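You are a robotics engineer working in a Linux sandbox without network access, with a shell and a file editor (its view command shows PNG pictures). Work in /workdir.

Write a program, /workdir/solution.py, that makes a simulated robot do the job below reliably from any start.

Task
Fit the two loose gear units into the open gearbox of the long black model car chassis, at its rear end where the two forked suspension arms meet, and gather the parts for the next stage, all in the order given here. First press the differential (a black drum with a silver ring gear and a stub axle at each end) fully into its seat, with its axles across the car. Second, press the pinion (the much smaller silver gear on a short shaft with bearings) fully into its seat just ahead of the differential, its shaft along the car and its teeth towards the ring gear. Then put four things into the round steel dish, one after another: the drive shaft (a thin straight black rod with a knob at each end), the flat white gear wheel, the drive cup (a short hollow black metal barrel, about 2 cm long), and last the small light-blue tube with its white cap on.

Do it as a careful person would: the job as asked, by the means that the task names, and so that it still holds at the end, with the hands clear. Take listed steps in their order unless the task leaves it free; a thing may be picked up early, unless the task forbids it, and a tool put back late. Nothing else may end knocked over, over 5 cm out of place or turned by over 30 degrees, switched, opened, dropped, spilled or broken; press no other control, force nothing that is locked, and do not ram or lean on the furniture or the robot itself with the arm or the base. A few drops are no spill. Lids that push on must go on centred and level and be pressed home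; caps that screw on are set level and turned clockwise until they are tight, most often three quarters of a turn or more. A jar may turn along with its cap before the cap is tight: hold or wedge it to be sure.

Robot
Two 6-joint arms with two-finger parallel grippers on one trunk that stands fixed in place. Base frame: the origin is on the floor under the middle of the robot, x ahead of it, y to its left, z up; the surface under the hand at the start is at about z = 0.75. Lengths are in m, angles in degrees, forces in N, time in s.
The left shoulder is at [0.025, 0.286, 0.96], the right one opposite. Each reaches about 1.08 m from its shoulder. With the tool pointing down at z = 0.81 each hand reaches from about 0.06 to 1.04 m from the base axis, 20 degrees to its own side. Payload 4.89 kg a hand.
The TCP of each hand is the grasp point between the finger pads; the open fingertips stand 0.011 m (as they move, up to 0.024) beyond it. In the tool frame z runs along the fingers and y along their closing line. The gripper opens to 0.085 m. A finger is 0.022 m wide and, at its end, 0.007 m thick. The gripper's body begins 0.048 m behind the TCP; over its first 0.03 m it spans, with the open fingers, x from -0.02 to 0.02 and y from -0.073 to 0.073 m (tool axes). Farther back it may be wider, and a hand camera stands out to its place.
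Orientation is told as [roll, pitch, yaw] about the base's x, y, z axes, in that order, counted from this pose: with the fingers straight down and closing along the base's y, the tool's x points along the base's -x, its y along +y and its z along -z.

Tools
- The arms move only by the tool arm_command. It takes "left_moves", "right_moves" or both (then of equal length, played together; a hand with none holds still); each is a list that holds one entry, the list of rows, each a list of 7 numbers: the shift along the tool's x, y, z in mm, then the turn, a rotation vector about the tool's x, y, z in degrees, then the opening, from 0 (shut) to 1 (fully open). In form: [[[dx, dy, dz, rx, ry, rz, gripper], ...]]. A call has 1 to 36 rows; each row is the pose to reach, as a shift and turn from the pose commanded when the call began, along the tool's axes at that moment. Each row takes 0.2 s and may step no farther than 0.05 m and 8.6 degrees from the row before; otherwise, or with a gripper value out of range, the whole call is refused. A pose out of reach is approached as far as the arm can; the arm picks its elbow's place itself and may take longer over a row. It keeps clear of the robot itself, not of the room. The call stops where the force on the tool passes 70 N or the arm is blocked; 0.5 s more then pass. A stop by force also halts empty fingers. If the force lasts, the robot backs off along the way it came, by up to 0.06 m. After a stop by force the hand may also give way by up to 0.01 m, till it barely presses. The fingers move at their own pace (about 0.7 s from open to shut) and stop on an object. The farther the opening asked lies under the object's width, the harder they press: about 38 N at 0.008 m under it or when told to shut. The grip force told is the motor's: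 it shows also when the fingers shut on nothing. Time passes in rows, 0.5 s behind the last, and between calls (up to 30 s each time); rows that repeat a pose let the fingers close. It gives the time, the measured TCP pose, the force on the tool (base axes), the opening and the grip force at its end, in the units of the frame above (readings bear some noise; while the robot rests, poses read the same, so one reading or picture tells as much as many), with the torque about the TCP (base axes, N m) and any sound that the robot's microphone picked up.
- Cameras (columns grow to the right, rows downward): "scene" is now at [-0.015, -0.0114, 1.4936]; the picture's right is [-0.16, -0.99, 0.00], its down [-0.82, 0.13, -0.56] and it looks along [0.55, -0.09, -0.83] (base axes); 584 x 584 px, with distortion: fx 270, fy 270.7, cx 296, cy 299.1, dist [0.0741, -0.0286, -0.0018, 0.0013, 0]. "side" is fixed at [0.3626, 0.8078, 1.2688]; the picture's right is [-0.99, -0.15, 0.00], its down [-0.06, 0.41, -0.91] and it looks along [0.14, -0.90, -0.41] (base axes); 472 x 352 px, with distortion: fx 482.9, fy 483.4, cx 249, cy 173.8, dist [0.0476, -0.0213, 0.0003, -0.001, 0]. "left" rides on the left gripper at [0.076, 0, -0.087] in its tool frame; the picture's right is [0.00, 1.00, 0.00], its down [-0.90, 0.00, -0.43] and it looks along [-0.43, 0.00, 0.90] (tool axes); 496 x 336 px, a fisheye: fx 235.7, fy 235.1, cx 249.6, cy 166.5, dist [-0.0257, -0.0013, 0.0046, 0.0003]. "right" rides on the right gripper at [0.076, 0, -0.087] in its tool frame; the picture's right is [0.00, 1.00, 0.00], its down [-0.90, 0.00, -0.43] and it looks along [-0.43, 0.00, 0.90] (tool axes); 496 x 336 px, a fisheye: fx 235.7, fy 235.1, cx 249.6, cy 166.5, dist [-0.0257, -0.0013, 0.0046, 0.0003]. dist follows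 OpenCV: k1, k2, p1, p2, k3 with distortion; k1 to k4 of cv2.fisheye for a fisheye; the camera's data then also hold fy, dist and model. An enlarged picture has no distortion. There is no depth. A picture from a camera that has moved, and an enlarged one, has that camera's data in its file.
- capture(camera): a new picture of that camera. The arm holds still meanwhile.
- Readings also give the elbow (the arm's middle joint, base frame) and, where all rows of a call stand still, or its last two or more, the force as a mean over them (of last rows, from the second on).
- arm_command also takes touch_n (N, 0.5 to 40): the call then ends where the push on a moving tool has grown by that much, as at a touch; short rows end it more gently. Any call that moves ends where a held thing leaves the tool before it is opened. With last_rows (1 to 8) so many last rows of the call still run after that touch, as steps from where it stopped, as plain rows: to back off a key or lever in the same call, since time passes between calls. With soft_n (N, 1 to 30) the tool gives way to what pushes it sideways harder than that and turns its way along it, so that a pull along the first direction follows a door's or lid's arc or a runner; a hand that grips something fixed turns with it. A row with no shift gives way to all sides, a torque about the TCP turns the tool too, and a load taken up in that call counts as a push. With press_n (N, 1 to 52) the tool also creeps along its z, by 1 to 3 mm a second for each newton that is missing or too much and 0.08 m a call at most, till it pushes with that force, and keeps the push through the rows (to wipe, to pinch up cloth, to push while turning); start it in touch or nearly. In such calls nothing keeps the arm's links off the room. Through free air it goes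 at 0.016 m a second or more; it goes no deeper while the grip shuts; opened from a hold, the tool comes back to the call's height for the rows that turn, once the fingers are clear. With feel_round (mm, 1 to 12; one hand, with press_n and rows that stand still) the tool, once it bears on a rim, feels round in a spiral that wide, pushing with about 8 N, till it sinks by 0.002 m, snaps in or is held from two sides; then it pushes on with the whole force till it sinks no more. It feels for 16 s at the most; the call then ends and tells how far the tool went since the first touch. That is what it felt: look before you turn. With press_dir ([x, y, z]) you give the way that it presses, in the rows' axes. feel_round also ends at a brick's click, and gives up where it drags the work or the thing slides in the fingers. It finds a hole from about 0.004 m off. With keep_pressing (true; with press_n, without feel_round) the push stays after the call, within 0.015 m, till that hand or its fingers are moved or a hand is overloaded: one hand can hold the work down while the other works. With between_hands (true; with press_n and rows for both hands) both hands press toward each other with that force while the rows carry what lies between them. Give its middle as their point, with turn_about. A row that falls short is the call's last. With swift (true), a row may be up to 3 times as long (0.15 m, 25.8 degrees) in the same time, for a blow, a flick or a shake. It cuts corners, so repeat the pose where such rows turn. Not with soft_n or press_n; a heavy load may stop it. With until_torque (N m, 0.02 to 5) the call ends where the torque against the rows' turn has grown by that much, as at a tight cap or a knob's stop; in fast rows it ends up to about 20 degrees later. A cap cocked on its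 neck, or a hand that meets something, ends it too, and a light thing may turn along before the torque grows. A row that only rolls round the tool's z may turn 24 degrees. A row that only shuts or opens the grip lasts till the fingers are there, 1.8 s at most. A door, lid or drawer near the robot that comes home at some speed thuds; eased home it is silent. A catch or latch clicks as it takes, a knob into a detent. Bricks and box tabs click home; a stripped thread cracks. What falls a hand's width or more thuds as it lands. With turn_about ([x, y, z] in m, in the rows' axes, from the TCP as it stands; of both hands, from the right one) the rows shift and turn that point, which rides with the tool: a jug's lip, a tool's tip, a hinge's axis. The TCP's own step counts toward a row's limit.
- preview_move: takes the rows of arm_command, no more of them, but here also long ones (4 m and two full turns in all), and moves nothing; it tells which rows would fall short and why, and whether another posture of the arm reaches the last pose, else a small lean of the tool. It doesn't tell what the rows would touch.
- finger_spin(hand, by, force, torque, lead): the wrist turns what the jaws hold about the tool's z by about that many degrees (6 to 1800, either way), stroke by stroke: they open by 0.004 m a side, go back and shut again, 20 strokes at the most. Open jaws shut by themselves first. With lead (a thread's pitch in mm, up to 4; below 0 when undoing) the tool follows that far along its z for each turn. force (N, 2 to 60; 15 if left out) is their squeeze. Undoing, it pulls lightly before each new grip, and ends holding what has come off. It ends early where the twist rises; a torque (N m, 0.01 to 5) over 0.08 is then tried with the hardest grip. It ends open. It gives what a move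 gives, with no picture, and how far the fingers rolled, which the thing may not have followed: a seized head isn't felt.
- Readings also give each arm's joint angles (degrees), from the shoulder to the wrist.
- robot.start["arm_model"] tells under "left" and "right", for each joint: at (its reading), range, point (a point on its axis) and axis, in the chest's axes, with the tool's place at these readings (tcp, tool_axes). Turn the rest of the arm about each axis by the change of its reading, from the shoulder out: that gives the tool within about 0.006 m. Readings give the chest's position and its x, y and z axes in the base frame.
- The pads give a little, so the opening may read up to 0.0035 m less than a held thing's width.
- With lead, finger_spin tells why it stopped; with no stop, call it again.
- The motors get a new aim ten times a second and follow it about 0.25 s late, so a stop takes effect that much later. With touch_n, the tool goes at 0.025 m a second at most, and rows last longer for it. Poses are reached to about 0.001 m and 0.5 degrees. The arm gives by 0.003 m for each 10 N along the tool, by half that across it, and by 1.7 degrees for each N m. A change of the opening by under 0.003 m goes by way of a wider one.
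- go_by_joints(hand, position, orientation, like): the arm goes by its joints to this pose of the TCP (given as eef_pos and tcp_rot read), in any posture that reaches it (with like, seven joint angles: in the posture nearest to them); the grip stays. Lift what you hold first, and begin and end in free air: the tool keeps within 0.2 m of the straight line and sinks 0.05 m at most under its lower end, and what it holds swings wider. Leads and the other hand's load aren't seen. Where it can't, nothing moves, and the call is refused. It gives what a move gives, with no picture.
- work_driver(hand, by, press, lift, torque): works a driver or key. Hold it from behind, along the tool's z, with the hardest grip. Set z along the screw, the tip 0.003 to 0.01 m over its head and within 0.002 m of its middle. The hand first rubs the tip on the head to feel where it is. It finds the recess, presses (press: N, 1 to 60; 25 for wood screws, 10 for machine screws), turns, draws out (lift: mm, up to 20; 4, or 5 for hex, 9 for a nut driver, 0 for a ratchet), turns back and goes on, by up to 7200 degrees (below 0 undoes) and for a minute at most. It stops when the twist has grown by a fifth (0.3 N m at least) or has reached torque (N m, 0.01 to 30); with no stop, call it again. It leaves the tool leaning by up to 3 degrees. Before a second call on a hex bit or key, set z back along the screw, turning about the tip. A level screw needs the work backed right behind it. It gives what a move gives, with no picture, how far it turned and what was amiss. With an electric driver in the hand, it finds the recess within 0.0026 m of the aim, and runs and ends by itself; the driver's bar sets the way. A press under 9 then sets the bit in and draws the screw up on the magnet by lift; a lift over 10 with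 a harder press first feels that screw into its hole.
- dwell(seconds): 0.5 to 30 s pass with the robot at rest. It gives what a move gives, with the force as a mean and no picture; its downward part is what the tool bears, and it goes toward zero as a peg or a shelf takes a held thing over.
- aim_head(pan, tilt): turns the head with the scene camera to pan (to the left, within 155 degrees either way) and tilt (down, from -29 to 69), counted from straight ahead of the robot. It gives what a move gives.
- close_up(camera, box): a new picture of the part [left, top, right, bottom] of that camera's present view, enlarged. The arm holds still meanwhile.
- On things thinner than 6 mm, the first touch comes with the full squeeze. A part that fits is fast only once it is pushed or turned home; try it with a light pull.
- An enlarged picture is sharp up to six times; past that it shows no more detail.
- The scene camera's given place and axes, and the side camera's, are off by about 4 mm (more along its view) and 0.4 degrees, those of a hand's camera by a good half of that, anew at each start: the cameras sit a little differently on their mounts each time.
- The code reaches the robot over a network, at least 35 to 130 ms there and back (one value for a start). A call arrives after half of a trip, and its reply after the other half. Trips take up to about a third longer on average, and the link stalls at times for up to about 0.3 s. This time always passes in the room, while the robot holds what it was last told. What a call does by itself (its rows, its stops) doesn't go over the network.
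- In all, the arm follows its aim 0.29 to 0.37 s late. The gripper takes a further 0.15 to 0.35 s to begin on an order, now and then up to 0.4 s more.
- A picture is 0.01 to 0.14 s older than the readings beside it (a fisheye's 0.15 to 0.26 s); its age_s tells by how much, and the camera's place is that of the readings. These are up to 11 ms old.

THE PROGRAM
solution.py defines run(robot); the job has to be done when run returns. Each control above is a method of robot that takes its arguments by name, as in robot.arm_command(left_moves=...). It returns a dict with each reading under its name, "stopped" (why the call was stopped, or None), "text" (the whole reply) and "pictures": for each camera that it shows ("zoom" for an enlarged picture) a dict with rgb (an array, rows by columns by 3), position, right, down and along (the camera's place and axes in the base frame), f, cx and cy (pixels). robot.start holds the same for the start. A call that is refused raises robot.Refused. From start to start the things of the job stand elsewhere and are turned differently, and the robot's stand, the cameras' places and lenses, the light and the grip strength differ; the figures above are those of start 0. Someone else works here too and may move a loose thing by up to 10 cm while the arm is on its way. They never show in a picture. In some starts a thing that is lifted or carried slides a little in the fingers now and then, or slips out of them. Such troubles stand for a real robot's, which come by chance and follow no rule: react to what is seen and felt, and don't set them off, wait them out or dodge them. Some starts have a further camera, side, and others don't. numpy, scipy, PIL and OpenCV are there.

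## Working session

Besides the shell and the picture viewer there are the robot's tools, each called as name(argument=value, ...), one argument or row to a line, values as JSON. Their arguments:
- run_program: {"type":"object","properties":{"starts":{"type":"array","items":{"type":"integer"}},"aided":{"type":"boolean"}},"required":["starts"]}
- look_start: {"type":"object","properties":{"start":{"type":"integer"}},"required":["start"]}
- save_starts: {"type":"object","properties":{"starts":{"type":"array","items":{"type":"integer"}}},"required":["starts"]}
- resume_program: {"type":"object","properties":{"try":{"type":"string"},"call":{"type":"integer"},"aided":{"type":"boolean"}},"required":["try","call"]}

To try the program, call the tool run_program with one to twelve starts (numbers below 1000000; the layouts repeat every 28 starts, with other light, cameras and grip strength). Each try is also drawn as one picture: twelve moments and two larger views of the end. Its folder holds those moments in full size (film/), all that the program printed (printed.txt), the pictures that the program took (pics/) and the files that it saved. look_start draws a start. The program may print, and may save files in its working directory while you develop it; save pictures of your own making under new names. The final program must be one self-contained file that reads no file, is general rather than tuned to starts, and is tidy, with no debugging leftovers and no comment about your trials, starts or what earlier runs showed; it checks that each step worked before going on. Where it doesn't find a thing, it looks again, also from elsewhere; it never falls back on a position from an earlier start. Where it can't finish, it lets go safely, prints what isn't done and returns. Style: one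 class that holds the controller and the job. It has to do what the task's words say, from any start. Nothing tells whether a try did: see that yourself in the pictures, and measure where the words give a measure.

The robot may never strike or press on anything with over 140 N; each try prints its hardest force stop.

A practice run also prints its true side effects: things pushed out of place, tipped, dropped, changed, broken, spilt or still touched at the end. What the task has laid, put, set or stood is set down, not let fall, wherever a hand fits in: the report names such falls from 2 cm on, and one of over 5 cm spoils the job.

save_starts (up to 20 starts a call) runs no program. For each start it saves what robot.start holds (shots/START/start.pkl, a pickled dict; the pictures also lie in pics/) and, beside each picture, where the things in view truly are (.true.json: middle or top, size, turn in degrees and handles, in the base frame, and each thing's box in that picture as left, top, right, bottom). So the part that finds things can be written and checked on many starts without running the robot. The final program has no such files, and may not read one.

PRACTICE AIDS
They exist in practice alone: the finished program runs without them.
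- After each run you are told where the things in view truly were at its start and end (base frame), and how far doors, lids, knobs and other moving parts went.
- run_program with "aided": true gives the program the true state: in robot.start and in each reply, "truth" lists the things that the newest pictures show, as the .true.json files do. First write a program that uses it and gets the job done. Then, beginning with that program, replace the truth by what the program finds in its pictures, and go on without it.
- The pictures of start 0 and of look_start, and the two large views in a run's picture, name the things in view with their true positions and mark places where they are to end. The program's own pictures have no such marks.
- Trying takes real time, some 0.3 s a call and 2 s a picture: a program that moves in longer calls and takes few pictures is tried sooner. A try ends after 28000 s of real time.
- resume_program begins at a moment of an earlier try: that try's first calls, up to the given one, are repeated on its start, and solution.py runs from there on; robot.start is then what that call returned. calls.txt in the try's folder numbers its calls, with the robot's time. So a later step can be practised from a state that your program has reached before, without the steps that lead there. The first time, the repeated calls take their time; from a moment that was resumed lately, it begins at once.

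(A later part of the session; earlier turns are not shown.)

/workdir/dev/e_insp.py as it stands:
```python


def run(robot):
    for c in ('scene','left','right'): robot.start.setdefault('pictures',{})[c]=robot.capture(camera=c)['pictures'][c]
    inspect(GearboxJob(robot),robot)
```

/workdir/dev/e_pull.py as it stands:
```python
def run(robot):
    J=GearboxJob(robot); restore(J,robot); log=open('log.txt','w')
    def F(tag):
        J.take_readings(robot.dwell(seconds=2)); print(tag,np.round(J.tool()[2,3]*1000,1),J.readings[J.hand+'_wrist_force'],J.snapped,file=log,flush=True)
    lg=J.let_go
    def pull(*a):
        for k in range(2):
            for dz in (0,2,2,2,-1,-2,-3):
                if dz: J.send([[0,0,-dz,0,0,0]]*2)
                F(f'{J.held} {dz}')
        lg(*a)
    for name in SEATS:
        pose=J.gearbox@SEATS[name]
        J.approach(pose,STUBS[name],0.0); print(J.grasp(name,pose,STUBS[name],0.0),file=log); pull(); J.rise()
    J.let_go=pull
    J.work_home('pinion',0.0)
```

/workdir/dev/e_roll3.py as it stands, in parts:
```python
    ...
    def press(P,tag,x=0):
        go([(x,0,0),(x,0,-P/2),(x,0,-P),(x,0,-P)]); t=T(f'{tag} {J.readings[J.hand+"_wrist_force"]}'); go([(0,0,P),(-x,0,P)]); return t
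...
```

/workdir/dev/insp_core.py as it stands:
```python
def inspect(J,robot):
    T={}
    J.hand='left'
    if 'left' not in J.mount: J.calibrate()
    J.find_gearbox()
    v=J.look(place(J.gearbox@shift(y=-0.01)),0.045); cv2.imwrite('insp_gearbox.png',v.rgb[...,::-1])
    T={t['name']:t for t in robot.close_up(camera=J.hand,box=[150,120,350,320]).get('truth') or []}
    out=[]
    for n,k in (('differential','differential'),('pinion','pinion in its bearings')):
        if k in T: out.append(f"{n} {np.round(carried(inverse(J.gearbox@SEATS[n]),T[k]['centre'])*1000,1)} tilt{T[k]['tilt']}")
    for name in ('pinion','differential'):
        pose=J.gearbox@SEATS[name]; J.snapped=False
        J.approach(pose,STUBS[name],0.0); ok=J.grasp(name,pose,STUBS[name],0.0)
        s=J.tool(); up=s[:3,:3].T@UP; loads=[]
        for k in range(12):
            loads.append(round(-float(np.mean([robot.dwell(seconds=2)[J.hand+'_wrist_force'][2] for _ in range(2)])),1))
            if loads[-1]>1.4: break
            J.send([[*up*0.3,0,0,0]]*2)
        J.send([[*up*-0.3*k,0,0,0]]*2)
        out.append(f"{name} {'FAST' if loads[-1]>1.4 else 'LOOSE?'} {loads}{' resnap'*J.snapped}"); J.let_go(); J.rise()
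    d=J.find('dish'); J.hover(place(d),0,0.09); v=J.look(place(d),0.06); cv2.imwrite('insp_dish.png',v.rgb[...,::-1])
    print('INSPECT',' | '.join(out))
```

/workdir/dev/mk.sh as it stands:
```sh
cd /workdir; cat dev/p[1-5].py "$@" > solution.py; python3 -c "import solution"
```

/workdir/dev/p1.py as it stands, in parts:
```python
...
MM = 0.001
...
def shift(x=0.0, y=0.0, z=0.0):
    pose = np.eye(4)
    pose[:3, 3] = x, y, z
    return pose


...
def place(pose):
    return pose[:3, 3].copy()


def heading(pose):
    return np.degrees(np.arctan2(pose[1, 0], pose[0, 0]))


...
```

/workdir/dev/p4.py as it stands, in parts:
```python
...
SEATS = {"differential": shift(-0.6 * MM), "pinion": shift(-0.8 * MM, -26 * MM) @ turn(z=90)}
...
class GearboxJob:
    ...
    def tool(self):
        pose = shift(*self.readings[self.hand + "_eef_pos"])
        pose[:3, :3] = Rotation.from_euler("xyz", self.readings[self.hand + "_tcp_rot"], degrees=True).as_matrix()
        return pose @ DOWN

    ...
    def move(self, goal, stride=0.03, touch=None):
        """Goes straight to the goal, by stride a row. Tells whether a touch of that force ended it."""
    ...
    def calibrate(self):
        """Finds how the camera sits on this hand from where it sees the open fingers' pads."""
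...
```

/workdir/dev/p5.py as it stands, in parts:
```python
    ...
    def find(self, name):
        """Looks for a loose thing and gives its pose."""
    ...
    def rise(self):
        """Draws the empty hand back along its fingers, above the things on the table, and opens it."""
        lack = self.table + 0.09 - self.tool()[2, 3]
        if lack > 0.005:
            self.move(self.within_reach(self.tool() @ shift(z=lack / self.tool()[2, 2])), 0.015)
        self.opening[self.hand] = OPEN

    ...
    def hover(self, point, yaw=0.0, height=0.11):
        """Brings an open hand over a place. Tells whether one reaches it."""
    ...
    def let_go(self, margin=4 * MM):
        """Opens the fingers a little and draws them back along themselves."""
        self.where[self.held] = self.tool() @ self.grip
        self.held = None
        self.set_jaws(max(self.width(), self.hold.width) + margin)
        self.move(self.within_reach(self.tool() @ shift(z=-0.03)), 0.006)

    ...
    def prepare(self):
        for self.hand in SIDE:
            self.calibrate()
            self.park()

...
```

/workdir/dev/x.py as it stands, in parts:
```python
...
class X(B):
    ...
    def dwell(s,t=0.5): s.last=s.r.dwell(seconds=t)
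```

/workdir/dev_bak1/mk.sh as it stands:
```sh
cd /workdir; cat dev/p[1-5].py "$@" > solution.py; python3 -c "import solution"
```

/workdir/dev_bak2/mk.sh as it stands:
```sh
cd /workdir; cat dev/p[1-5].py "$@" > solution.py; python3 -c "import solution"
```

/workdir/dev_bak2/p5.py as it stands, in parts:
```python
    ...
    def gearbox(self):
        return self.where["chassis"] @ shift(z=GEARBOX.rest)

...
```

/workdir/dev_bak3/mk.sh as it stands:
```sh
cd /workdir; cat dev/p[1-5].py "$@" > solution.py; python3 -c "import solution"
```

View /tmp/m.png

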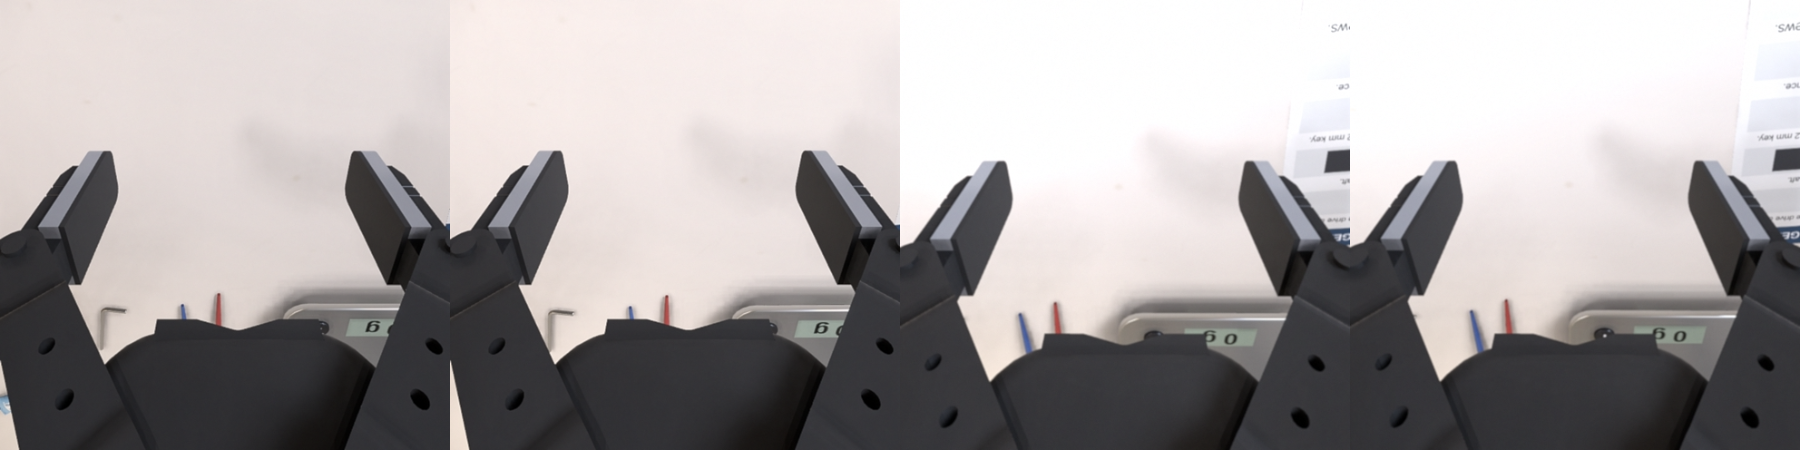

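```bash
cd /workdir && python3 - <<'E'
s=open('dev/insp_core.py').read()
s=s.replace("""    J.hand='left'
    if 'left' not in J.mount: J.calibrate()
""","""    if not J.mount: J.prepare()
""").replace("out=[]\n","out=[J.hand]\n")
s=s.replace("    for name in ('pinion','differential'):\n","""    for name in SEATS:
        J.snapped=False; J.hover(place(J.gearbox@SEATS[name]),heading(J.gearbox@SEATS[name]),0.09); J.press(name); out.append(f"re-press {name}: {'SNAPPED ONLY NOW' if J.snapped else 'silent'}"); J.rise()
    for name in ('pinion','differential'):
""")
open('dev/insp_core.py','w').write(s)
E
sh dev/mk.sh dev/insp_core.py dev/e_insp.py
```

```text
(no output)
```

resume_program(
  try="033_start207",
  call=302,
  aided=true,
)

```text
start 207: the program ran to its end; ended at 831 s after 111 calls; force stops 0; side effects: none; picture: runs/039_start207/film.png
truly, at the start (base frame, m): model car chassis middle [0.893, -0.271, 0.766], turned -179.0 degrees; drive shaft middle [0.483, -0.195, 0.753], turned 45.0 degrees; steel parts dish middle [0.507, -0.033, 0.76], turned -70.0 degrees; spur gear middle [0.404, -0.292, 0.752], turned -95.0 degrees; drive cup middle [0.804, 0.032, 0.756], turned 47.0 degrees; thread lock tube middle [0.729, 0.138, 0.756], turned 39.0 degrees; gearbox cover middle [0.738, -0.282, 0.761], turned 176.0 degrees; model rear wing middle [0.74, -0.5, 0.781], turned -6.0 degrees; small screwdriver middle [0.635, 0.214, 0.758], turned 7.0 degrees; 3 mm silver hex key middle [0.612, 0.259, 0.751], turned -10.0 degrees; white cap middle [0.71, 0.161, 0.758], turned 39.0 degrees; steel washer middle [0.517, -0.006, 0.755], turned -70.0 degrees; steel washer middle [0.495, -0.01, 0.755], turned -30.0 degrees; crown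 gear middle [0.617, -0.15, 0.765], turned to -0.0 degrees (shut 0.0, open 360.0); wheel nut middle [0.565, -0.565, 0.78], turned -70.0 degrees; differential middle [0.614, -0.15, 0.764], turned 180.0 degrees
truly, at the end (base frame, m): model car chassis middle [0.893, -0.271, 0.766], turned -179.0 degrees; drive shaft middle [0.509, -0.041, 0.757], turned 0.0 degrees; steel parts dish middle [0.507, -0.033, 0.76], turned -71.0 degrees; spur gear middle [0.509, -0.007, 0.758], turned -5.0 degrees; drive cup middle [0.508, -0.056, 0.76], turned 0.0 degrees; thread lock tube middle [0.505, -0.028, 0.76], turned -90.0 degrees; grub screw middle [0.511, -0.051, 0.764], turned to 0.0 degrees (shut 0.0, open 400.0); white cap middle [0.535, -0.028, 0.762], turned -90.0 degrees; steel washer middle [0.516, -0.005, 0.755], turned -70.0 degrees; steel washer middle [0.496, -0.006, 0.755], turned -33.0 degrees; 2 mm black hex key middle [0.7, -0.025, 0.751], turned -102.0 degrees; instruction sheet middle [0.385, 0.6, 0.75], its own corners [[0.273, 0.663, 0.75], [0.288, 0.515, 0.75], [0.497, 0.537, 0.75], [0.482, 0.684, 0.75]], 100% lying open; small screwdriver middle [0.635, 0.214, 0.758], turned 7.0 degrees; parts scale tare button middle [0.579, 0.445, 0.769], slid to -0.0 (shut 0.0, open 0.002); 3 mm silver hex key middle [0.612, 0.259, 0.751], turned -10.0 degrees; right suspension arm middle [0.842, -0.081, 0.779], turned to -0.0 degrees (shut 0.0, open 22.0)
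truly, parts that move: crown gear turns from 0 (shut) to 360 (open) degrees: -0 at the start, -0 to 2.5 on the way, 2 at the end; parts scale tare button slides from 0 (shut) to 2 (open) mm: -0 at the start, -0 to -0 on the way, -0 at the end; shock absorber rod slides from 0 (shut) to 11 (open) mm: -0 at the start, -0 to -0 on the way, -0 at the end; tester switch slides from 0 (shut) to 10 (open) mm: 0 at the start, 0 to 0 on the way, 0 at the end; tester knob turns from 0 (shut) to 135 (open) degrees: 45 at the start, 45 to 45 on the way, 45 at the end; right suspension arm turns from 0 (shut) to 22 (open) degrees: -0 at the start, -0 to -0 on the way, -0 at the end; left suspension arm turns from 0 (shut) to 22 (open) degrees: -0 at the start, -0 to -0 on the way, -0 at the end; pinion shaft turns from 0 (shut) to 360 (open) degrees: -327.5 at the start, -327.5 to -321.3 on the way, -325.7 at the end
INSPECT right | differential [ 1.3 -0.5  0.2] tilt0 | pinion [-0.4 -0.3  0.2] tilt0 | re-press differential: silent | re-press pinion: silent | pinion LOOSE? [-0.3, 0.2, -0.2, -0.5, -0.4, -0.0, -0.3, 0.8, 0.1, -0.1, 0.1, -0.3] | differential FAST [0.5, -0.2, 2.5]
```

resume_program(
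  try="033_start201",
  call=257,
  aided=true,
)

```text
start 201: the program ran to its end; ended at 710 s after 125 calls; force stops 0; side effects: none; picture: runs/040_start201/film.png
truly, at the start (base frame, m): model car chassis middle [0.893, -0.221, 0.766], turned -179.0 degrees; drive shaft middle [0.519, -0.268, 0.753], turned -166.0 degrees; steel parts dish middle [0.437, 0.041, 0.76], turned 57.0 degrees; spur gear middle [0.341, -0.242, 0.752], turned 33.0 degrees; drive cup middle [0.804, 0.082, 0.756], turned 47.0 degrees; thread lock tube middle [0.729, 0.188, 0.756], turned 39.0 degrees; small screwdriver middle [0.635, 0.264, 0.758], turned 7.0 degrees; white cap middle [0.71, 0.211, 0.758], turned 39.0 degrees; model rear wing middle [0.74, -0.45, 0.781], turned -6.0 degrees; 3 mm silver hex key middle [0.612, 0.309, 0.751], turned -10.0 degrees; cocktail stick middle [0.773, 0.192, 0.751], turned -18.0 degrees; gearbox cover middle [0.738, -0.232, 0.761], turned 176.0 degrees; 2 mm black hex key middle [0.7, 0.025, 0.751], turned -102.0 degrees; pinion shaft middle [0.6, 0.001, 0.756], turned to -0.0 degrees (shut 0.0, open 360.0); pinion in its bearings middle [0.6, 0.0, 0.756], turned 180.0 degrees; art brush middle [0.665, 0.38, 0.755], turned 2.0 degrees
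truly, at the end (base frame, m): model car chassis middle [0.893, -0.22, 0.766], turned -179.0 degrees; drive shaft middle [0.436, 0.031, 0.758], turned 180.0 degrees; steel parts dish middle [0.437, 0.041, 0.76], turned 57.0 degrees; spur gear middle [0.437, 0.064, 0.756], turned 114.0 degrees; drive cup middle [0.435, 0.017, 0.76], turned 0.0 degrees; thread lock tube middle [0.436, 0.042, 0.76], turned -93.0 degrees; grub screw middle [0.438, 0.021, 0.764], turned to 0.0 degrees (shut 0.0, open 400.0); white cap middle [0.465, 0.041, 0.762], turned -93.0 degrees; steel washer middle [0.425, 0.017, 0.755], turned 97.0 degrees; steel washer middle [0.41, 0.032, 0.754], turned 57.0 degrees; instruction sheet middle [0.385, 0.65, 0.75], its own corners [[0.273, 0.713, 0.75], [0.288, 0.565, 0.75], [0.497, 0.587, 0.75], [0.482, 0.734, 0.75]], 100% lying open; 2 mm black hex key middle [0.7, 0.025, 0.751], turned -102.0 degrees; small screwdriver middle [0.635, 0.264, 0.758], turned 7.0 degrees; parts scale tare button middle [0.579, 0.495, 0.769], slid to -0.0 (shut 0.0, open 0.002); 3 mm silver hex key middle [0.612, 0.309, 0.751], turned -10.0 degrees; parts scale middle [0.665, 0.55, 0.759], turned -90.0 degrees
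truly, parts that move: pinion shaft turns from 0 (shut) to 360 (open) degrees: -0 at the start, -1.7 to -0 on the way, -0.8 at the end; parts scale tare button slides from 0 (shut) to 2 (open) mm: -0 at the start, -0 to -0 on the way, -0 at the end; tester knob turns from 0 (shut) to 135 (open) degrees: 45 at the start, 45 to 45 on the way, 45 at the end; shock absorber rod slides from 0 (shut) to 11 (open) mm: -0 at the start, -0 to -0 on the way, -0 at the end; crown gear turns from 0 (shut) to 360 (open) degrees: -6.1 at the start, -6.5 to 2.5 on the way, 2.5 at the end; right suspension arm turns from 0 (shut) to 22 (open) degrees: -0 at the start, -0 to -0 on the way, -0 at the end; left suspension arm turns from 0 (shut) to 22 (open) degrees: -0 at the start, -0 to -0 on the way, -0 at the end; grub screw turns from 0 (shut) to 400 (open) degrees: 0 at the start, 0 to 0 on the way, 0 at the end
INSPECT right | differential [0.7 0.  0.7] tilt0 | pinion [0.  0.3 0.7] tilt0 | re-press differential: silent | re-press pinion: silent | pinion LOOSE? [0.2, 0.0, 1.1, -0.1, -0.3, -0.3, 0.0, 0.1, 0.0, -0.1, 0.1, 0.3] | differential FAST [-1.3, -1.2, -0.9, -1.1, -0.2, 0.2, 2.8]
```

resume_program(
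  try="033_start206",
  call=218,
  aided=true,
)

```text
start 206: the program ran to its end; ended at 682 s after 130 calls; force stops 0; side effects: none; picture: runs/041_start206/film.png
truly, at the start (base frame, m): model car chassis middle [0.843, -0.171, 0.766], turned -179.0 degrees; drive shaft middle [0.433, -0.164, 0.753], turned -172.0 degrees; steel parts dish middle [0.444, 0.025, 0.76], turned 40.0 degrees; spur gear middle [0.403, -0.237, 0.752], turned -141.0 degrees; drive cup middle [0.754, 0.132, 0.756], turned 47.0 degrees; thread lock tube middle [0.679, 0.238, 0.756], turned 39.0 degrees; model rear wing middle [0.69, -0.4, 0.781], turned -6.0 degrees; small screwdriver middle [0.585, 0.314, 0.758], turned 7.0 degrees; 3 mm silver hex key middle [0.562, 0.359, 0.751], turned -10.0 degrees; white cap middle [0.66, 0.261, 0.758], turned 39.0 degrees; gearbox cover middle [0.688, -0.182, 0.761], turned 176.0 degrees; art brush middle [0.615, 0.43, 0.755], turned 2.0 degrees; hub carrier middle [0.518, -0.464, 0.766], turned -70.0 degrees; cocktail stick middle [0.723, 0.242, 0.751], turned -18.0 degrees; nine volt battery middle [0.669, -0.529, 0.778], turned -90.0 degrees; art brush middle [0.6, 0.458, 0.755], turned -1.0 degrees
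truly, at the end (base frame, m): model car chassis middle [0.843, -0.172, 0.766], turned -179.0 degrees; drive shaft middle [0.444, 0.015, 0.757], turned -180.0 degrees; steel parts dish middle [0.444, 0.027, 0.76], turned 41.0 degrees; spur gear middle [0.444, 0.05, 0.756], turned -58.0 degrees; drive cup middle [0.444, 0.001, 0.76], turned 0.0 degrees; thread lock tube middle [0.442, 0.028, 0.76], turned -92.0 degrees; grub screw middle [0.446, 0.006, 0.764], turned to 0.0 degrees (shut 0.0, open 400.0); white cap middle [0.472, 0.027, 0.761], turned -92.0 degrees; steel washer middle [0.426, 0.007, 0.755], turned 81.0 degrees; 2 mm black hex key middle [0.65, 0.075, 0.751], turned -102.0 degrees; parts scale tare button middle [0.529, 0.545, 0.769], slid to -0.0 (shut 0.0, open 0.002); instruction sheet middle [0.335, 0.7, 0.75], its own corners [[0.223, 0.763, 0.75], [0.238, 0.615, 0.75], [0.447, 0.637, 0.75], [0.432, 0.784, 0.75]], 100% lying open; parts scale middle [0.615, 0.6, 0.759], turned -90.0 degrees; small screwdriver middle [0.585, 0.314, 0.758], turned 7.0 degrees; gearbox cover middle [0.688, -0.182, 0.761], turned 176.0 degrees; art brush middle [0.6, 0.458, 0.755], turned -1.0 degrees
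truly, parts that move: parts scale tare button slides from 0 (shut) to 2 (open) mm: -0 at the start, -0 to -0 on the way, -0 at the end; shock absorber rod slides from 0 (shut) to 11 (open) mm: -0 at the start, -0 to -0 on the way, -0 at the end; tester switch slides from 0 (shut) to 10 (open) mm: 0 at the start, 0 to 0 on the way, 0 at the end; tester knob turns from 0 (shut) to 135 (open) degrees: 45 at the start, 45 to 45 on the way, 45 at the end; crown gear turns from 0 (shut) to 360 (open) degrees: 18.8 at the start, 14.1 to 18.8 on the way, 14.1 at the end; right suspension arm turns from 0 (shut) to 22 (open) degrees: -0 at the start, -0 to -0 on the way, -0 at the end; left suspension arm turns from 0 (shut) to 22 (open) degrees: -0 at the start, -0 to -0 on the way, -0 at the end; pinion shaft turns from 0 (shut) to 360 (open) degrees: 0.4 at the start, -6.8 to 0.6 on the way, -1.5 at the end
INSPECT left | differential [ 0.5 -0.   0.5] tilt0 | pinion [0.  0.5 0.5] tilt0 | re-press differential: silent | re-press pinion: silent | pinion LOOSE? [0.5, -0.1, -0.4, -0.3, 0.3, -0.1, -0.4, -0.6, -0.0, -0.1, -0.5, -0.3] | differential FAST [-0.4, 0.3, 0.5, 0.5, 0.4, 0.3, 3.0]
```

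```bash
cd /workdir && python3 - <<'E'
s=open('dev/insp_core.py').read()
a=s.index("        s=J.tool(); up="); b=s.index("    d=J.find('dish')")
s=s[:a]+"""        s=J.tool(); t=J.move(shift(z=3*MM)@s,0.0001,touch=1.5); rose=(J.tool()[2,3]-s[2,3])*1000; f=J.readings[J.hand+'_wrist_force'][2]
        J.move(s,0.001); J.let_go(); J.press(name)
        out.append(f"{name} pull: {'resisted' if t else 'NO RESISTANCE'} at {rose:.1f}mm F{f}, then press: {'snap' if J.snapped else 'silent'}"); J.rise()
"""+s[b:]
open('dev/insp_core.py','w').write(s)
E
sh dev/mk.sh dev/insp_core.py dev/e_insp.py
```

```text
(no output)
```

resume_program(
  try="033_start207",
  call=302,
  aided=true,
)

```text
start 207: the program ran to its end; ended at 760 s after 75 calls; force stops 0; side effects: none; picture: runs/042_start207/film.png
truly, at the start (base frame, m): model car chassis middle [0.893, -0.271, 0.766], turned -179.0 degrees; drive shaft middle [0.483, -0.195, 0.753], turned 45.0 degrees; steel parts dish middle [0.507, -0.033, 0.76], turned -70.0 degrees; spur gear middle [0.404, -0.292, 0.752], turned -95.0 degrees; drive cup middle [0.804, 0.032, 0.756], turned 47.0 degrees; thread lock tube middle [0.729, 0.138, 0.756], turned 39.0 degrees; gearbox cover middle [0.738, -0.282, 0.761], turned 176.0 degrees; model rear wing middle [0.74, -0.5, 0.781], turned -6.0 degrees; small screwdriver middle [0.635, 0.214, 0.758], turned 7.0 degrees; 3 mm silver hex key middle [0.612, 0.259, 0.751], turned -10.0 degrees; white cap middle [0.71, 0.161, 0.758], turned 39.0 degrees; steel washer middle [0.517, -0.006, 0.755], turned -70.0 degrees; steel washer middle [0.495, -0.01, 0.755], turned -30.0 degrees; crown gear middle [0.617, -0.15, 0.765], turned to -0.0 degrees (shut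 0.0, open 360.0); wheel nut middle [0.565, -0.565, 0.78], turned -70.0 degrees; differential middle [0.614, -0.15, 0.764], turned 180.0 degrees
truly, at the end (base frame, m): model car chassis middle [0.893, -0.273, 0.766], turned -179.0 degrees; drive shaft middle [0.509, -0.041, 0.757], turned 0.0 degrees; steel parts dish middle [0.507, -0.033, 0.76], turned -71.0 degrees; spur gear middle [0.509, -0.007, 0.758], turned -5.0 degrees; drive cup middle [0.508, -0.056, 0.76], turned 0.0 degrees; thread lock tube middle [0.505, -0.028, 0.76], turned -90.0 degrees; grub screw middle [0.511, -0.051, 0.764], turned to 0.0 degrees (shut 0.0, open 400.0); white cap middle [0.535, -0.028, 0.762], turned -90.0 degrees; steel washer middle [0.496, -0.006, 0.755], turned -33.0 degrees; steel washer middle [0.516, -0.005, 0.755], turned -70.0 degrees; 2 mm black hex key middle [0.7, -0.025, 0.751], turned -102.0 degrees; instruction sheet middle [0.385, 0.6, 0.75], its own corners [[0.273, 0.663, 0.75], [0.288, 0.515, 0.75], [0.497, 0.537, 0.75], [0.482, 0.684, 0.75]], 100% lying open; small screwdriver middle [0.635, 0.214, 0.758], turned 7.0 degrees; parts scale tare button middle [0.579, 0.445, 0.769], slid to -0.0 (shut 0.0, open 0.002); 3 mm silver hex key middle [0.612, 0.259, 0.751], turned -10.0 degrees; right suspension arm middle [0.842, -0.083, 0.779], turned to -0.0 degrees (shut 0.0, open 22.0)
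truly, parts that move: crown gear turns from 0 (shut) to 360 (open) degrees: -0 at the start, -0 to 1.8 on the way, 1.2 at the end; parts scale tare button slides from 0 (shut) to 2 (open) mm: -0 at the start, -0 to -0 on the way, -0 at the end; shock absorber rod slides from 0 (shut) to 11 (open) mm: -0 at the start, -0 to -0 on the way, -0 at the end; tester switch slides from 0 (shut) to 10 (open) mm: 0 at the start, 0 to 0 on the way, 0 at the end; tester knob turns from 0 (shut) to 135 (open) degrees: 45 at the start, 45 to 45 on the way, 45 at the end; right suspension arm turns from 0 (shut) to 22 (open) degrees: -0 at the start, -0 to -0 on the way, -0 at the end; left suspension arm turns from 0 (shut) to 22 (open) degrees: -0 at the start, -0 to -0 on the way, -0 at the end; pinion shaft turns from 0 (shut) to 360 (open) degrees: -327.5 at the start, -327.8 to -323.3 on the way, -325.3 at the end
INSPECT right | differential [ 1.4 -0.3  0.1] tilt0 | pinion [-0.3 -0.4  0.1] tilt0 | re-press differential: silent | re-press pinion: silent | pinion pull: resisted at 0.0mm F-0.2, then press: silent | differential pull: resisted at -0.1mm F-0.4, then press: silent
```

resume_program(
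  try="033_start206",
  call=218,
  aided=true,
)

```text
start 206: the program ran to its end; ended at 584 s after 82 calls; force stops 0; side effects: none; picture: runs/043_start206/film.png
truly, at the start (base frame, m): model car chassis middle [0.843, -0.171, 0.766], turned -179.0 degrees; drive shaft middle [0.433, -0.164, 0.753], turned -172.0 degrees; steel parts dish middle [0.444, 0.025, 0.76], turned 40.0 degrees; spur gear middle [0.403, -0.237, 0.752], turned -141.0 degrees; drive cup middle [0.754, 0.132, 0.756], turned 47.0 degrees; thread lock tube middle [0.679, 0.238, 0.756], turned 39.0 degrees; model rear wing middle [0.69, -0.4, 0.781], turned -6.0 degrees; small screwdriver middle [0.585, 0.314, 0.758], turned 7.0 degrees; 3 mm silver hex key middle [0.562, 0.359, 0.751], turned -10.0 degrees; white cap middle [0.66, 0.261, 0.758], turned 39.0 degrees; gearbox cover middle [0.688, -0.182, 0.761], turned 176.0 degrees; art brush middle [0.615, 0.43, 0.755], turned 2.0 degrees; hub carrier middle [0.518, -0.464, 0.766], turned -70.0 degrees; cocktail stick middle [0.723, 0.242, 0.751], turned -18.0 degrees; nine volt battery middle [0.669, -0.529, 0.778], turned -90.0 degrees; art brush middle [0.6, 0.458, 0.755], turned -1.0 degrees
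truly, at the end (base frame, m): model car chassis middle [0.843, -0.171, 0.766], turned -179.0 degrees; drive shaft middle [0.444, 0.015, 0.757], turned -180.0 degrees; steel parts dish middle [0.444, 0.027, 0.76], turned 41.0 degrees; spur gear middle [0.444, 0.05, 0.756], turned -58.0 degrees; drive cup middle [0.444, 0.001, 0.76], turned 0.0 degrees; thread lock tube middle [0.442, 0.028, 0.76], turned -92.0 degrees; grub screw middle [0.446, 0.006, 0.764], turned to 0.0 degrees (shut 0.0, open 400.0); white cap middle [0.472, 0.027, 0.761], turned -92.0 degrees; steel washer middle [0.426, 0.007, 0.755], turned 81.0 degrees; 2 mm black hex key middle [0.65, 0.075, 0.751], turned -102.0 degrees; parts scale tare button middle [0.529, 0.545, 0.769], slid to -0.0 (shut 0.0, open 0.002); instruction sheet middle [0.335, 0.7, 0.75], its own corners [[0.223, 0.763, 0.75], [0.238, 0.615, 0.75], [0.447, 0.637, 0.75], [0.432, 0.784, 0.75]], 100% lying open; parts scale middle [0.615, 0.6, 0.759], turned -90.0 degrees; small screwdriver middle [0.585, 0.314, 0.758], turned 7.0 degrees; gearbox cover middle [0.688, -0.182, 0.761], turned 176.0 degrees; art brush middle [0.6, 0.458, 0.755], turned -1.0 degrees
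truly, parts that move: parts scale tare button slides from 0 (shut) to 2 (open) mm: -0 at the start, -0 to -0 on the way, -0 at the end; shock absorber rod slides from 0 (shut) to 11 (open) mm: -0 at the start, -0 to -0 on the way, -0 at the end; tester switch slides from 0 (shut) to 10 (open) mm: 0 at the start, 0 to 0 on the way, 0 at the end; tester knob turns from 0 (shut) to 135 (open) degrees: 45 at the start, 45 to 45 on the way, 45 at the end; crown gear turns from 0 (shut) to 360 (open) degrees: 18.8 at the start, 15.1 to 18.8 on the way, 18.1 at the end; right suspension arm turns from 0 (shut) to 22 (open) degrees: -0 at the start, -0 to -0 on the way, -0 at the end; left suspension arm turns from 0 (shut) to 22 (open) degrees: -0 at the start, -0 to -0 on the way, -0 at the end; pinion shaft turns from 0 (shut) to 360 (open) degrees: 0.4 at the start, -10.7 to 0.4 on the way, -1.6 at the end
INSPECT left | differential [0.2 0.1 0.7] tilt0 | pinion [0.1 0.8 0.7] tilt0 | re-press differential: silent | re-press pinion: silent | pinion pull: resisted at 0.2mm F0.1, then press: silent | differential pull: resisted at 0.0mm F0.6, then press: silent
```

```bash
cd /workdir && python3 - <<'E'
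s=open('dev/insp_core.py').read()
a=s.index("        s=J.tool(); t="); b=s.index("    d=J.find('dish')")
s=s[:a]+"""        s=J.tool(); J.move(shift(z=3*MM)@s,0.001); f=-np.mean([robot.dwell(seconds=2)[J.hand+'_wrist_force'][2] for _ in range(3)])
        J.move(s,0.001); J.let_go(); J.press(name)
        out.append(f"{name} at 3mm: {f:.1f}N, then press: {'snap' if J.snapped else 'silent'}"); J.rise()
"""+s[b:]
open('dev/insp_core.py','w').write(s)
E
sh dev/mk.sh dev/insp_core.py dev/e_insp.py
```

```text
(no output)
```

resume_program(
  try="033_start207",
  call=302,
  aided=true,
)

```text
start 207: the program ran to its end; ended at 780 s after 84 calls; force stops 0; side effects: none; picture: runs/044_start207/film.png
truly, at the start (base frame, m): model car chassis middle [0.893, -0.271, 0.766], turned -179.0 degrees; drive shaft middle [0.483, -0.195, 0.753], turned 45.0 degrees; steel parts dish middle [0.507, -0.033, 0.76], turned -70.0 degrees; spur gear middle [0.404, -0.292, 0.752], turned -95.0 degrees; drive cup middle [0.804, 0.032, 0.756], turned 47.0 degrees; thread lock tube middle [0.729, 0.138, 0.756], turned 39.0 degrees; gearbox cover middle [0.738, -0.282, 0.761], turned 176.0 degrees; model rear wing middle [0.74, -0.5, 0.781], turned -6.0 degrees; small screwdriver middle [0.635, 0.214, 0.758], turned 7.0 degrees; 3 mm silver hex key middle [0.612, 0.259, 0.751], turned -10.0 degrees; white cap middle [0.71, 0.161, 0.758], turned 39.0 degrees; steel washer middle [0.517, -0.006, 0.755], turned -70.0 degrees; steel washer middle [0.495, -0.01, 0.755], turned -30.0 degrees; crown gear middle [0.617, -0.15, 0.765], turned to -0.0 degrees (shut 0.0, open 360.0); wheel nut middle [0.565, -0.565, 0.78], turned -70.0 degrees; differential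 middle [0.614, -0.15, 0.764], turned 180.0 degrees
truly, at the end (base frame, m): model car chassis middle [0.892, -0.27, 0.766], turned -180.0 degrees; drive shaft middle [0.509, -0.041, 0.757], turned 0.0 degrees; steel parts dish middle [0.507, -0.033, 0.76], turned -71.0 degrees; spur gear middle [0.509, -0.007, 0.758], turned -5.0 degrees; drive cup middle [0.508, -0.056, 0.76], turned 0.0 degrees; thread lock tube middle [0.505, -0.028, 0.76], turned -90.0 degrees; grub screw middle [0.511, -0.051, 0.764], turned to 0.0 degrees (shut 0.0, open 400.0); white cap middle [0.535, -0.028, 0.762], turned -90.0 degrees; steel washer middle [0.496, -0.006, 0.755], turned -33.0 degrees; steel washer middle [0.516, -0.005, 0.755], turned -70.0 degrees; 2 mm black hex key middle [0.7, -0.025, 0.751], turned -102.0 degrees; instruction sheet middle [0.385, 0.6, 0.75], its own corners [[0.273, 0.663, 0.75], [0.288, 0.515, 0.75], [0.497, 0.537, 0.75], [0.482, 0.684, 0.75]], 100% lying open; small screwdriver middle [0.635, 0.214, 0.758], turned 7.0 degrees; parts scale tare button middle [0.579, 0.445, 0.769], slid to -0.0 (shut 0.0, open 0.002); 3 mm silver hex key middle [0.612, 0.259, 0.751], turned -10.0 degrees; right suspension arm middle [0.842, -0.08, 0.779], turned to -0.0 degrees (shut 0.0, open 22.0)
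truly, parts that move: crown gear turns from 0 (shut) to 360 (open) degrees: -0 at the start, -0 to 6.1 on the way, 4.4 at the end; parts scale tare button slides from 0 (shut) to 2 (open) mm: -0 at the start, -0 to -0 on the way, -0 at the end; shock absorber rod slides from 0 (shut) to 11 (open) mm: -0 at the start, -0 to -0 on the way, -0 at the end; tester switch slides from 0 (shut) to 10 (open) mm: 0 at the start, 0 to 0 on the way, 0 at the end; tester knob turns from 0 (shut) to 135 (open) degrees: 45 at the start, 45 to 45 on the way, 45 at the end; right suspension arm turns from 0 (shut) to 22 (open) degrees: -0 at the start, -0 to -0 on the way, -0 at the end; left suspension arm turns from 0 (shut) to 22 (open) degrees: -0 at the start, -0 to -0 on the way, -0 at the end; pinion shaft turns from 0 (shut) to 360 (open) degrees: -327.5 at the start, -328 to -310.5 on the way, -315.6 at the end
INSPECT right | differential [ 1.4 -0.4  0.2] tilt0 | pinion [-0.4 -0.3  0.2] tilt0 | re-press differential: silent | re-press pinion: silent | pinion at 3mm: 0.1N, then press: snap | differential at 3mm: 2.6N, then press: silent
```

resume_program(
  try="033_start206",
  call=218,
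  aided=true,
)

```text
start 206: the program ran to its end; ended at 608 s after 92 calls; force stops 0; side effects: none; picture: runs/045_start206/film.png
truly, at the start (base frame, m): model car chassis middle [0.843, -0.171, 0.766], turned -179.0 degrees; drive shaft middle [0.433, -0.164, 0.753], turned -172.0 degrees; steel parts dish middle [0.444, 0.025, 0.76], turned 40.0 degrees; spur gear middle [0.403, -0.237, 0.752], turned -141.0 degrees; drive cup middle [0.754, 0.132, 0.756], turned 47.0 degrees; thread lock tube middle [0.679, 0.238, 0.756], turned 39.0 degrees; model rear wing middle [0.69, -0.4, 0.781], turned -6.0 degrees; small screwdriver middle [0.585, 0.314, 0.758], turned 7.0 degrees; 3 mm silver hex key middle [0.562, 0.359, 0.751], turned -10.0 degrees; white cap middle [0.66, 0.261, 0.758], turned 39.0 degrees; gearbox cover middle [0.688, -0.182, 0.761], turned 176.0 degrees; art brush middle [0.615, 0.43, 0.755], turned 2.0 degrees; hub carrier middle [0.518, -0.464, 0.766], turned -70.0 degrees; cocktail stick middle [0.723, 0.242, 0.751], turned -18.0 degrees; nine volt battery middle [0.669, -0.529, 0.778], turned -90.0 degrees; art brush middle [0.6, 0.458, 0.755], turned -1.0 degrees
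truly, at the end (base frame, m): model car chassis middle [0.843, -0.171, 0.766], turned -179.0 degrees; drive shaft middle [0.444, 0.015, 0.757], turned -180.0 degrees; steel parts dish middle [0.444, 0.027, 0.76], turned 41.0 degrees; spur gear middle [0.444, 0.05, 0.756], turned -58.0 degrees; drive cup middle [0.444, 0.001, 0.76], turned 0.0 degrees; thread lock tube middle [0.442, 0.028, 0.76], turned -92.0 degrees; grub screw middle [0.446, 0.006, 0.764], turned to 0.0 degrees (shut 0.0, open 400.0); white cap middle [0.472, 0.027, 0.761], turned -92.0 degrees; steel washer middle [0.426, 0.007, 0.755], turned 81.0 degrees; 2 mm black hex key middle [0.65, 0.075, 0.751], turned -102.0 degrees; parts scale tare button middle [0.529, 0.545, 0.769], slid to -0.0 (shut 0.0, open 0.002); instruction sheet middle [0.335, 0.7, 0.75], its own corners [[0.223, 0.763, 0.75], [0.238, 0.615, 0.75], [0.447, 0.637, 0.75], [0.432, 0.784, 0.75]], 100% lying open; parts scale middle [0.615, 0.6, 0.759], turned -90.0 degrees; small screwdriver middle [0.585, 0.314, 0.758], turned 7.0 degrees; art brush middle [0.6, 0.458, 0.755], turned -1.0 degrees; gearbox cover middle [0.688, -0.182, 0.761], turned 176.0 degrees
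truly, parts that move: parts scale tare button slides from 0 (shut) to 2 (open) mm: -0 at the start, -0 to -0 on the way, -0 at the end; shock absorber rod slides from 0 (shut) to 11 (open) mm: -0 at the start, -0 to -0 on the way, -0 at the end; tester switch slides from 0 (shut) to 10 (open) mm: 0 at the start, 0 to 0 on the way, 0 at the end; tester knob turns from 0 (shut) to 135 (open) degrees: 45 at the start, 45 to 45 on the way, 45 at the end; crown gear turns from 0 (shut) to 360 (open) degrees: 18.8 at the start, 14.6 to 18.8 on the way, 14.6 at the end; right suspension arm turns from 0 (shut) to 22 (open) degrees: -0 at the start, -0 to -0 on the way, -0 at the end; left suspension arm turns from 0 (shut) to 22 (open) degrees: -0 at the start, -0 to -0 on the way, -0 at the end; pinion shaft turns from 0 (shut) to 360 (open) degrees: 0.4 at the start, -12.1 to 0.4 on the way, -12.1 at the end
INSPECT left | differential [0.4 0.1 0.5] tilt0 | pinion [0.1 0.6 0.5] tilt0 | re-press differential: silent | re-press pinion: silent | pinion at 3mm: 0.2N, then press: snap | differential at 3mm: 3.0N, then press: silent
```

resume_program(
  try="033_start201",
  call=257,
  aided=true,
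)

```text
start 201: the program ran to its end; ended at 633 s after 81 calls; force stops 0; side effects: none; picture: runs/046_start201/film.png
truly, at the start (base frame, m): model car chassis middle [0.893, -0.221, 0.766], turned -179.0 degrees; drive shaft middle [0.519, -0.268, 0.753], turned -166.0 degrees; steel parts dish middle [0.437, 0.041, 0.76], turned 57.0 degrees; spur gear middle [0.341, -0.242, 0.752], turned 33.0 degrees; drive cup middle [0.804, 0.082, 0.756], turned 47.0 degrees; thread lock tube middle [0.729, 0.188, 0.756], turned 39.0 degrees; small screwdriver middle [0.635, 0.264, 0.758], turned 7.0 degrees; white cap middle [0.71, 0.211, 0.758], turned 39.0 degrees; model rear wing middle [0.74, -0.45, 0.781], turned -6.0 degrees; 3 mm silver hex key middle [0.612, 0.309, 0.751], turned -10.0 degrees; cocktail stick middle [0.773, 0.192, 0.751], turned -18.0 degrees; gearbox cover middle [0.738, -0.232, 0.761], turned 176.0 degrees; 2 mm black hex key middle [0.7, 0.025, 0.751], turned -102.0 degrees; pinion shaft middle [0.6, 0.001, 0.756], turned to -0.0 degrees (shut 0.0, open 360.0); pinion in its bearings middle [0.6, 0.0, 0.756], turned 180.0 degrees; art brush middle [0.665, 0.38, 0.755], turned 2.0 degrees
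truly, at the end (base frame, m): model car chassis middle [0.893, -0.22, 0.766], turned -180.0 degrees; drive shaft middle [0.436, 0.031, 0.758], turned 180.0 degrees; steel parts dish middle [0.437, 0.041, 0.76], turned 57.0 degrees; spur gear middle [0.437, 0.064, 0.756], turned 114.0 degrees; drive cup middle [0.435, 0.017, 0.76], turned 0.0 degrees; thread lock tube middle [0.436, 0.042, 0.76], turned -93.0 degrees; grub screw middle [0.438, 0.021, 0.764], turned to 0.0 degrees (shut 0.0, open 400.0); white cap middle [0.465, 0.041, 0.762], turned -93.0 degrees; steel washer middle [0.425, 0.017, 0.755], turned 97.0 degrees; steel washer middle [0.41, 0.032, 0.754], turned 57.0 degrees; instruction sheet middle [0.385, 0.65, 0.75], its own corners [[0.273, 0.713, 0.75], [0.288, 0.565, 0.75], [0.497, 0.587, 0.75], [0.482, 0.734, 0.75]], 100% lying open; 2 mm black hex key middle [0.7, 0.025, 0.751], turned -102.0 degrees; small screwdriver middle [0.635, 0.264, 0.758], turned 7.0 degrees; parts scale tare button middle [0.579, 0.495, 0.769], slid to -0.0 (shut 0.0, open 0.002); 3 mm silver hex key middle [0.612, 0.309, 0.751], turned -10.0 degrees; parts scale middle [0.665, 0.55, 0.759], turned -90.0 degrees
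truly, parts that move: pinion shaft turns from 0 (shut) to 360 (open) degrees: -0 at the start, -0 to 28.9 on the way, 28.8 at the end; parts scale tare button slides from 0 (shut) to 2 (open) mm: -0 at the start, -0 to -0 on the way, -0 at the end; tester knob turns from 0 (shut) to 135 (open) degrees: 45 at the start, 45 to 45 on the way, 45 at the end; shock absorber rod slides from 0 (shut) to 11 (open) mm: -0 at the start, -0 to -0 on the way, -0 at the end; crown gear turns from 0 (shut) to 360 (open) degrees: -6.1 at the start, -6.1 to 3.6 on the way, 3.6 at the end; right suspension arm turns from 0 (shut) to 22 (open) degrees: -0 at the start, -0 to -0 on the way, -0 at the end; left suspension arm turns from 0 (shut) to 22 (open) degrees: -0 at the start, -0 to -0 on the way, -0 at the end; grub screw turns from 0 (shut) to 400 (open) degrees: 0 at the start, 0 to 0 on the way, 0 at the end
INSPECT right | differential [ 0.7 -0.1  0.5] tilt0 | pinion [-0.1  0.3  0.5] tilt0 | re-press differential: silent | re-press pinion: silent | pinion at 3mm: -0.0N, then press: snap | differential at 3mm: 2.3N, then press: silent
```

resume_program(
  try="033_start82",
  call=216,
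  aided=true,
)

```text
start 82: the program ran to its end; ended at 556 s after 86 calls; force stops 0; side effects: none; picture: runs/047_start82/film.png
truly, at the start (base frame, m): model car chassis middle [0.877, -0.193, 0.766], turned 176.0 degrees; drive shaft middle [0.45, -0.093, 0.753], turned 38.0 degrees; steel parts dish middle [0.392, 0.071, 0.76], turned 148.0 degrees; spur gear middle [0.334, -0.147, 0.752], turned -157.0 degrees; drive cup middle [0.754, 0.132, 0.756], turned 47.0 degrees; thread lock tube middle [0.679, 0.238, 0.756], turned 39.0 degrees; small screwdriver middle [0.585, 0.314, 0.758], turned 7.0 degrees; white cap middle [0.66, 0.261, 0.758], turned 39.0 degrees; model rear wing middle [0.69, -0.4, 0.781], turned -6.0 degrees; 3 mm silver hex key middle [0.562, 0.359, 0.751], turned -10.0 degrees; art brush middle [0.615, 0.43, 0.755], turned 2.0 degrees; cocktail stick middle [0.723, 0.242, 0.751], turned -18.0 degrees; gearbox cover middle [0.688, -0.182, 0.761], turned 176.0 degrees; art brush middle [0.6, 0.458, 0.755], turned -1.0 degrees; nine volt battery middle [0.669, -0.529, 0.778], turned -90.0 degrees; 2 mm black hex key middle [0.65, 0.075, 0.751], turned -102.0 degrees
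truly, at the end (base frame, m): model car chassis middle [0.877, -0.193, 0.766], turned 176.0 degrees; drive shaft middle [0.391, 0.061, 0.758], turned 0.0 degrees; steel parts dish middle [0.392, 0.071, 0.76], turned 148.0 degrees; spur gear middle [0.394, 0.094, 0.756], turned -92.0 degrees; drive cup middle [0.391, 0.047, 0.76], turned 0.0 degrees; thread lock tube middle [0.39, 0.073, 0.76], turned -91.0 degrees; grub screw middle [0.394, 0.052, 0.764], turned to 0.0 degrees (shut 0.0, open 400.0); white cap middle [0.419, 0.073, 0.762], turned -91.0 degrees; steel washer middle [0.416, 0.06, 0.755], turned -172.0 degrees; steel washer middle [0.401, 0.042, 0.755], turned 148.0 degrees; parts scale tare button middle [0.529, 0.545, 0.769], slid to -0.0 (shut 0.0, open 0.002); 2 mm black hex key middle [0.65, 0.075, 0.751], turned -102.0 degrees; instruction sheet middle [0.335, 0.7, 0.75], its own corners [[0.223, 0.763, 0.75], [0.238, 0.615, 0.75], [0.447, 0.637, 0.75], [0.432, 0.784, 0.75]], 100% lying open; small screwdriver middle [0.585, 0.314, 0.758], turned 7.0 degrees; parts scale middle [0.615, 0.6, 0.759], turned -90.0 degrees; art brush middle [0.6, 0.458, 0.755], turned -1.0 degrees
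truly, parts that move: parts scale tare button slides from 0 (shut) to 2 (open) mm: -0 at the start, -0 to -0 on the way, -0 at the end; tester knob turns from 0 (shut) to 135 (open) degrees: 45 at the start, 45 to 45 on the way, 45 at the end; shock absorber rod slides from 0 (shut) to 11 (open) mm: -0 at the start, -0 to -0 on the way, -0 at the end; tester switch slides from 0 (shut) to 10 (open) mm: 0 at the start, 0 to 0 on the way, 0 at the end; right suspension arm turns from 0 (shut) to 22 (open) degrees: -0 at the start, -0 to -0 on the way, -0 at the end; left suspension arm turns from 0 (shut) to 22 (open) degrees: -0 at the start, -0 to -0 on the way, -0 at the end; crown gear turns from 0 (shut) to 360 (open) degrees: -0 at the start, -0.9 to 10.2 on the way, 10.2 at the end; pinion shaft turns from 0 (shut) to 360 (open) degrees: -0 at the start, -0 to 30.4 on the way, 30.4 at the end
INSPECT right | differential [0.2 0.2 0.9] tilt0 | pinion [ 0.1 -0.   0.9] tilt0 | re-press differential: silent | re-press pinion: silent | pinion at 3mm: -0.1N, then press: snap | differential at 3mm: 0.5N, then press: silent
```

resume_program(
  try="033_start64",
  call=204,
  aided=true,
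)

```text
start 64: the program ran to its end; ended at 527 s after 81 calls; force stops 0; side effects: none; picture: runs/048_start64/film.png
truly, at the start (base frame, m): model car chassis middle [0.843, -0.271, 0.766], turned -179.0 degrees; drive shaft middle [0.419, -0.193, 0.753], turned 128.0 degrees; steel parts dish middle [0.451, -0.01, 0.76], turned -23.0 degrees; spur gear middle [0.261, -0.242, 0.752], turned -12.0 degrees; drive cup middle [0.754, 0.032, 0.756], turned 47.0 degrees; thread lock tube middle [0.679, 0.138, 0.756], turned 39.0 degrees; white cap middle [0.66, 0.161, 0.758], turned 39.0 degrees; small screwdriver middle [0.585, 0.214, 0.758], turned 7.0 degrees; 3 mm silver hex key middle [0.562, 0.259, 0.751], turned -10.0 degrees; 2 mm black hex key middle [0.65, -0.025, 0.751], turned -102.0 degrees; art brush middle [0.615, 0.33, 0.755], turned 2.0 degrees; pinion shaft middle [0.55, -0.049, 0.756], turned to -0.0 degrees (shut 0.0, open 360.0); pinion in its bearings middle [0.55, -0.05, 0.756], turned 180.0 degrees; art brush middle [0.6, 0.358, 0.755], turned -1.0 degrees; grease pot lid middle [0.75, 0.37, 0.779], turned -80.0 degrees; steel washer middle [0.438, 0.015, 0.755], turned -23.0 degrees
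truly, at the end (base frame, m): model car chassis middle [0.842, -0.271, 0.766], turned -180.0 degrees; drive shaft middle [0.45, -0.02, 0.757], turned 180.0 degrees; steel parts dish middle [0.451, -0.01, 0.76], turned -23.0 degrees; spur gear middle [0.451, 0.014, 0.757], turned 66.0 degrees; drive cup middle [0.451, -0.039, 0.76], turned 0.0 degrees; thread lock tube middle [0.45, -0.009, 0.76], turned -92.0 degrees; grub screw middle [0.453, -0.035, 0.764], turned to 0.0 degrees (shut 0.0, open 400.0); white cap middle [0.48, -0.009, 0.761], turned -92.0 degrees; steel washer middle [0.426, -0.003, 0.755], turned 17.0 degrees; steel washer middle [0.438, 0.015, 0.755], turned -23.0 degrees; 2 mm black hex key middle [0.65, -0.025, 0.751], turned -102.0 degrees; small screwdriver middle [0.585, 0.214, 0.758], turned 7.0 degrees; instruction sheet middle [0.335, 0.6, 0.75], its own corners [[0.223, 0.663, 0.75], [0.238, 0.515, 0.75], [0.447, 0.537, 0.75], [0.432, 0.684, 0.75]], 100% lying open; parts scale tare button middle [0.529, 0.445, 0.769], slid to -0.0 (shut 0.0, open 0.002); 3 mm silver hex key middle [0.562, 0.259, 0.751], turned -10.0 degrees; parts scale middle [0.615, 0.5, 0.759], turned -90.0 degrees
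truly, parts that move: pinion shaft turns from 0 (shut) to 360 (open) degrees: -0 at the start, -2.5 to 23.1 on the way, 23.1 at the end; parts scale tare button slides from 0 (shut) to 2 (open) mm: -0 at the start, -0 to -0 on the way, -0 at the end; crown gear turns from 0 (shut) to 360 (open) degrees: -0 at the start, -0 to 11.1 on the way, 11.1 at the end; shock absorber rod slides from 0 (shut) to 11 (open) mm: -0 at the start, -0 to -0 on the way, -0 at the end; tester switch slides from 0 (shut) to 10 (open) mm: 0 at the start, 0 to 0 on the way, 0 at the end; left suspension arm turns from 0 (shut) to 22 (open) degrees: -0 at the start, -0 to -0 on the way, -0 at the end; right suspension arm turns from 0 (shut) to 22 (open) degrees: -0 at the start, -0 to -0 on the way, -0 at the end; grub screw turns from 0 (shut) to 400 (open) degrees: 0 at the start, 0 to 0 on the way, 0 at the end
INSPECT right | differential [ 1.1 -0.1  0.2] tilt0 | pinion [-0.1  0.1  0.2] tilt0 | re-press differential: silent | re-press pinion: silent | pinion at 3mm: -0.1N, then press: snap | differential at 3mm: 2.8N, then press: silent
```

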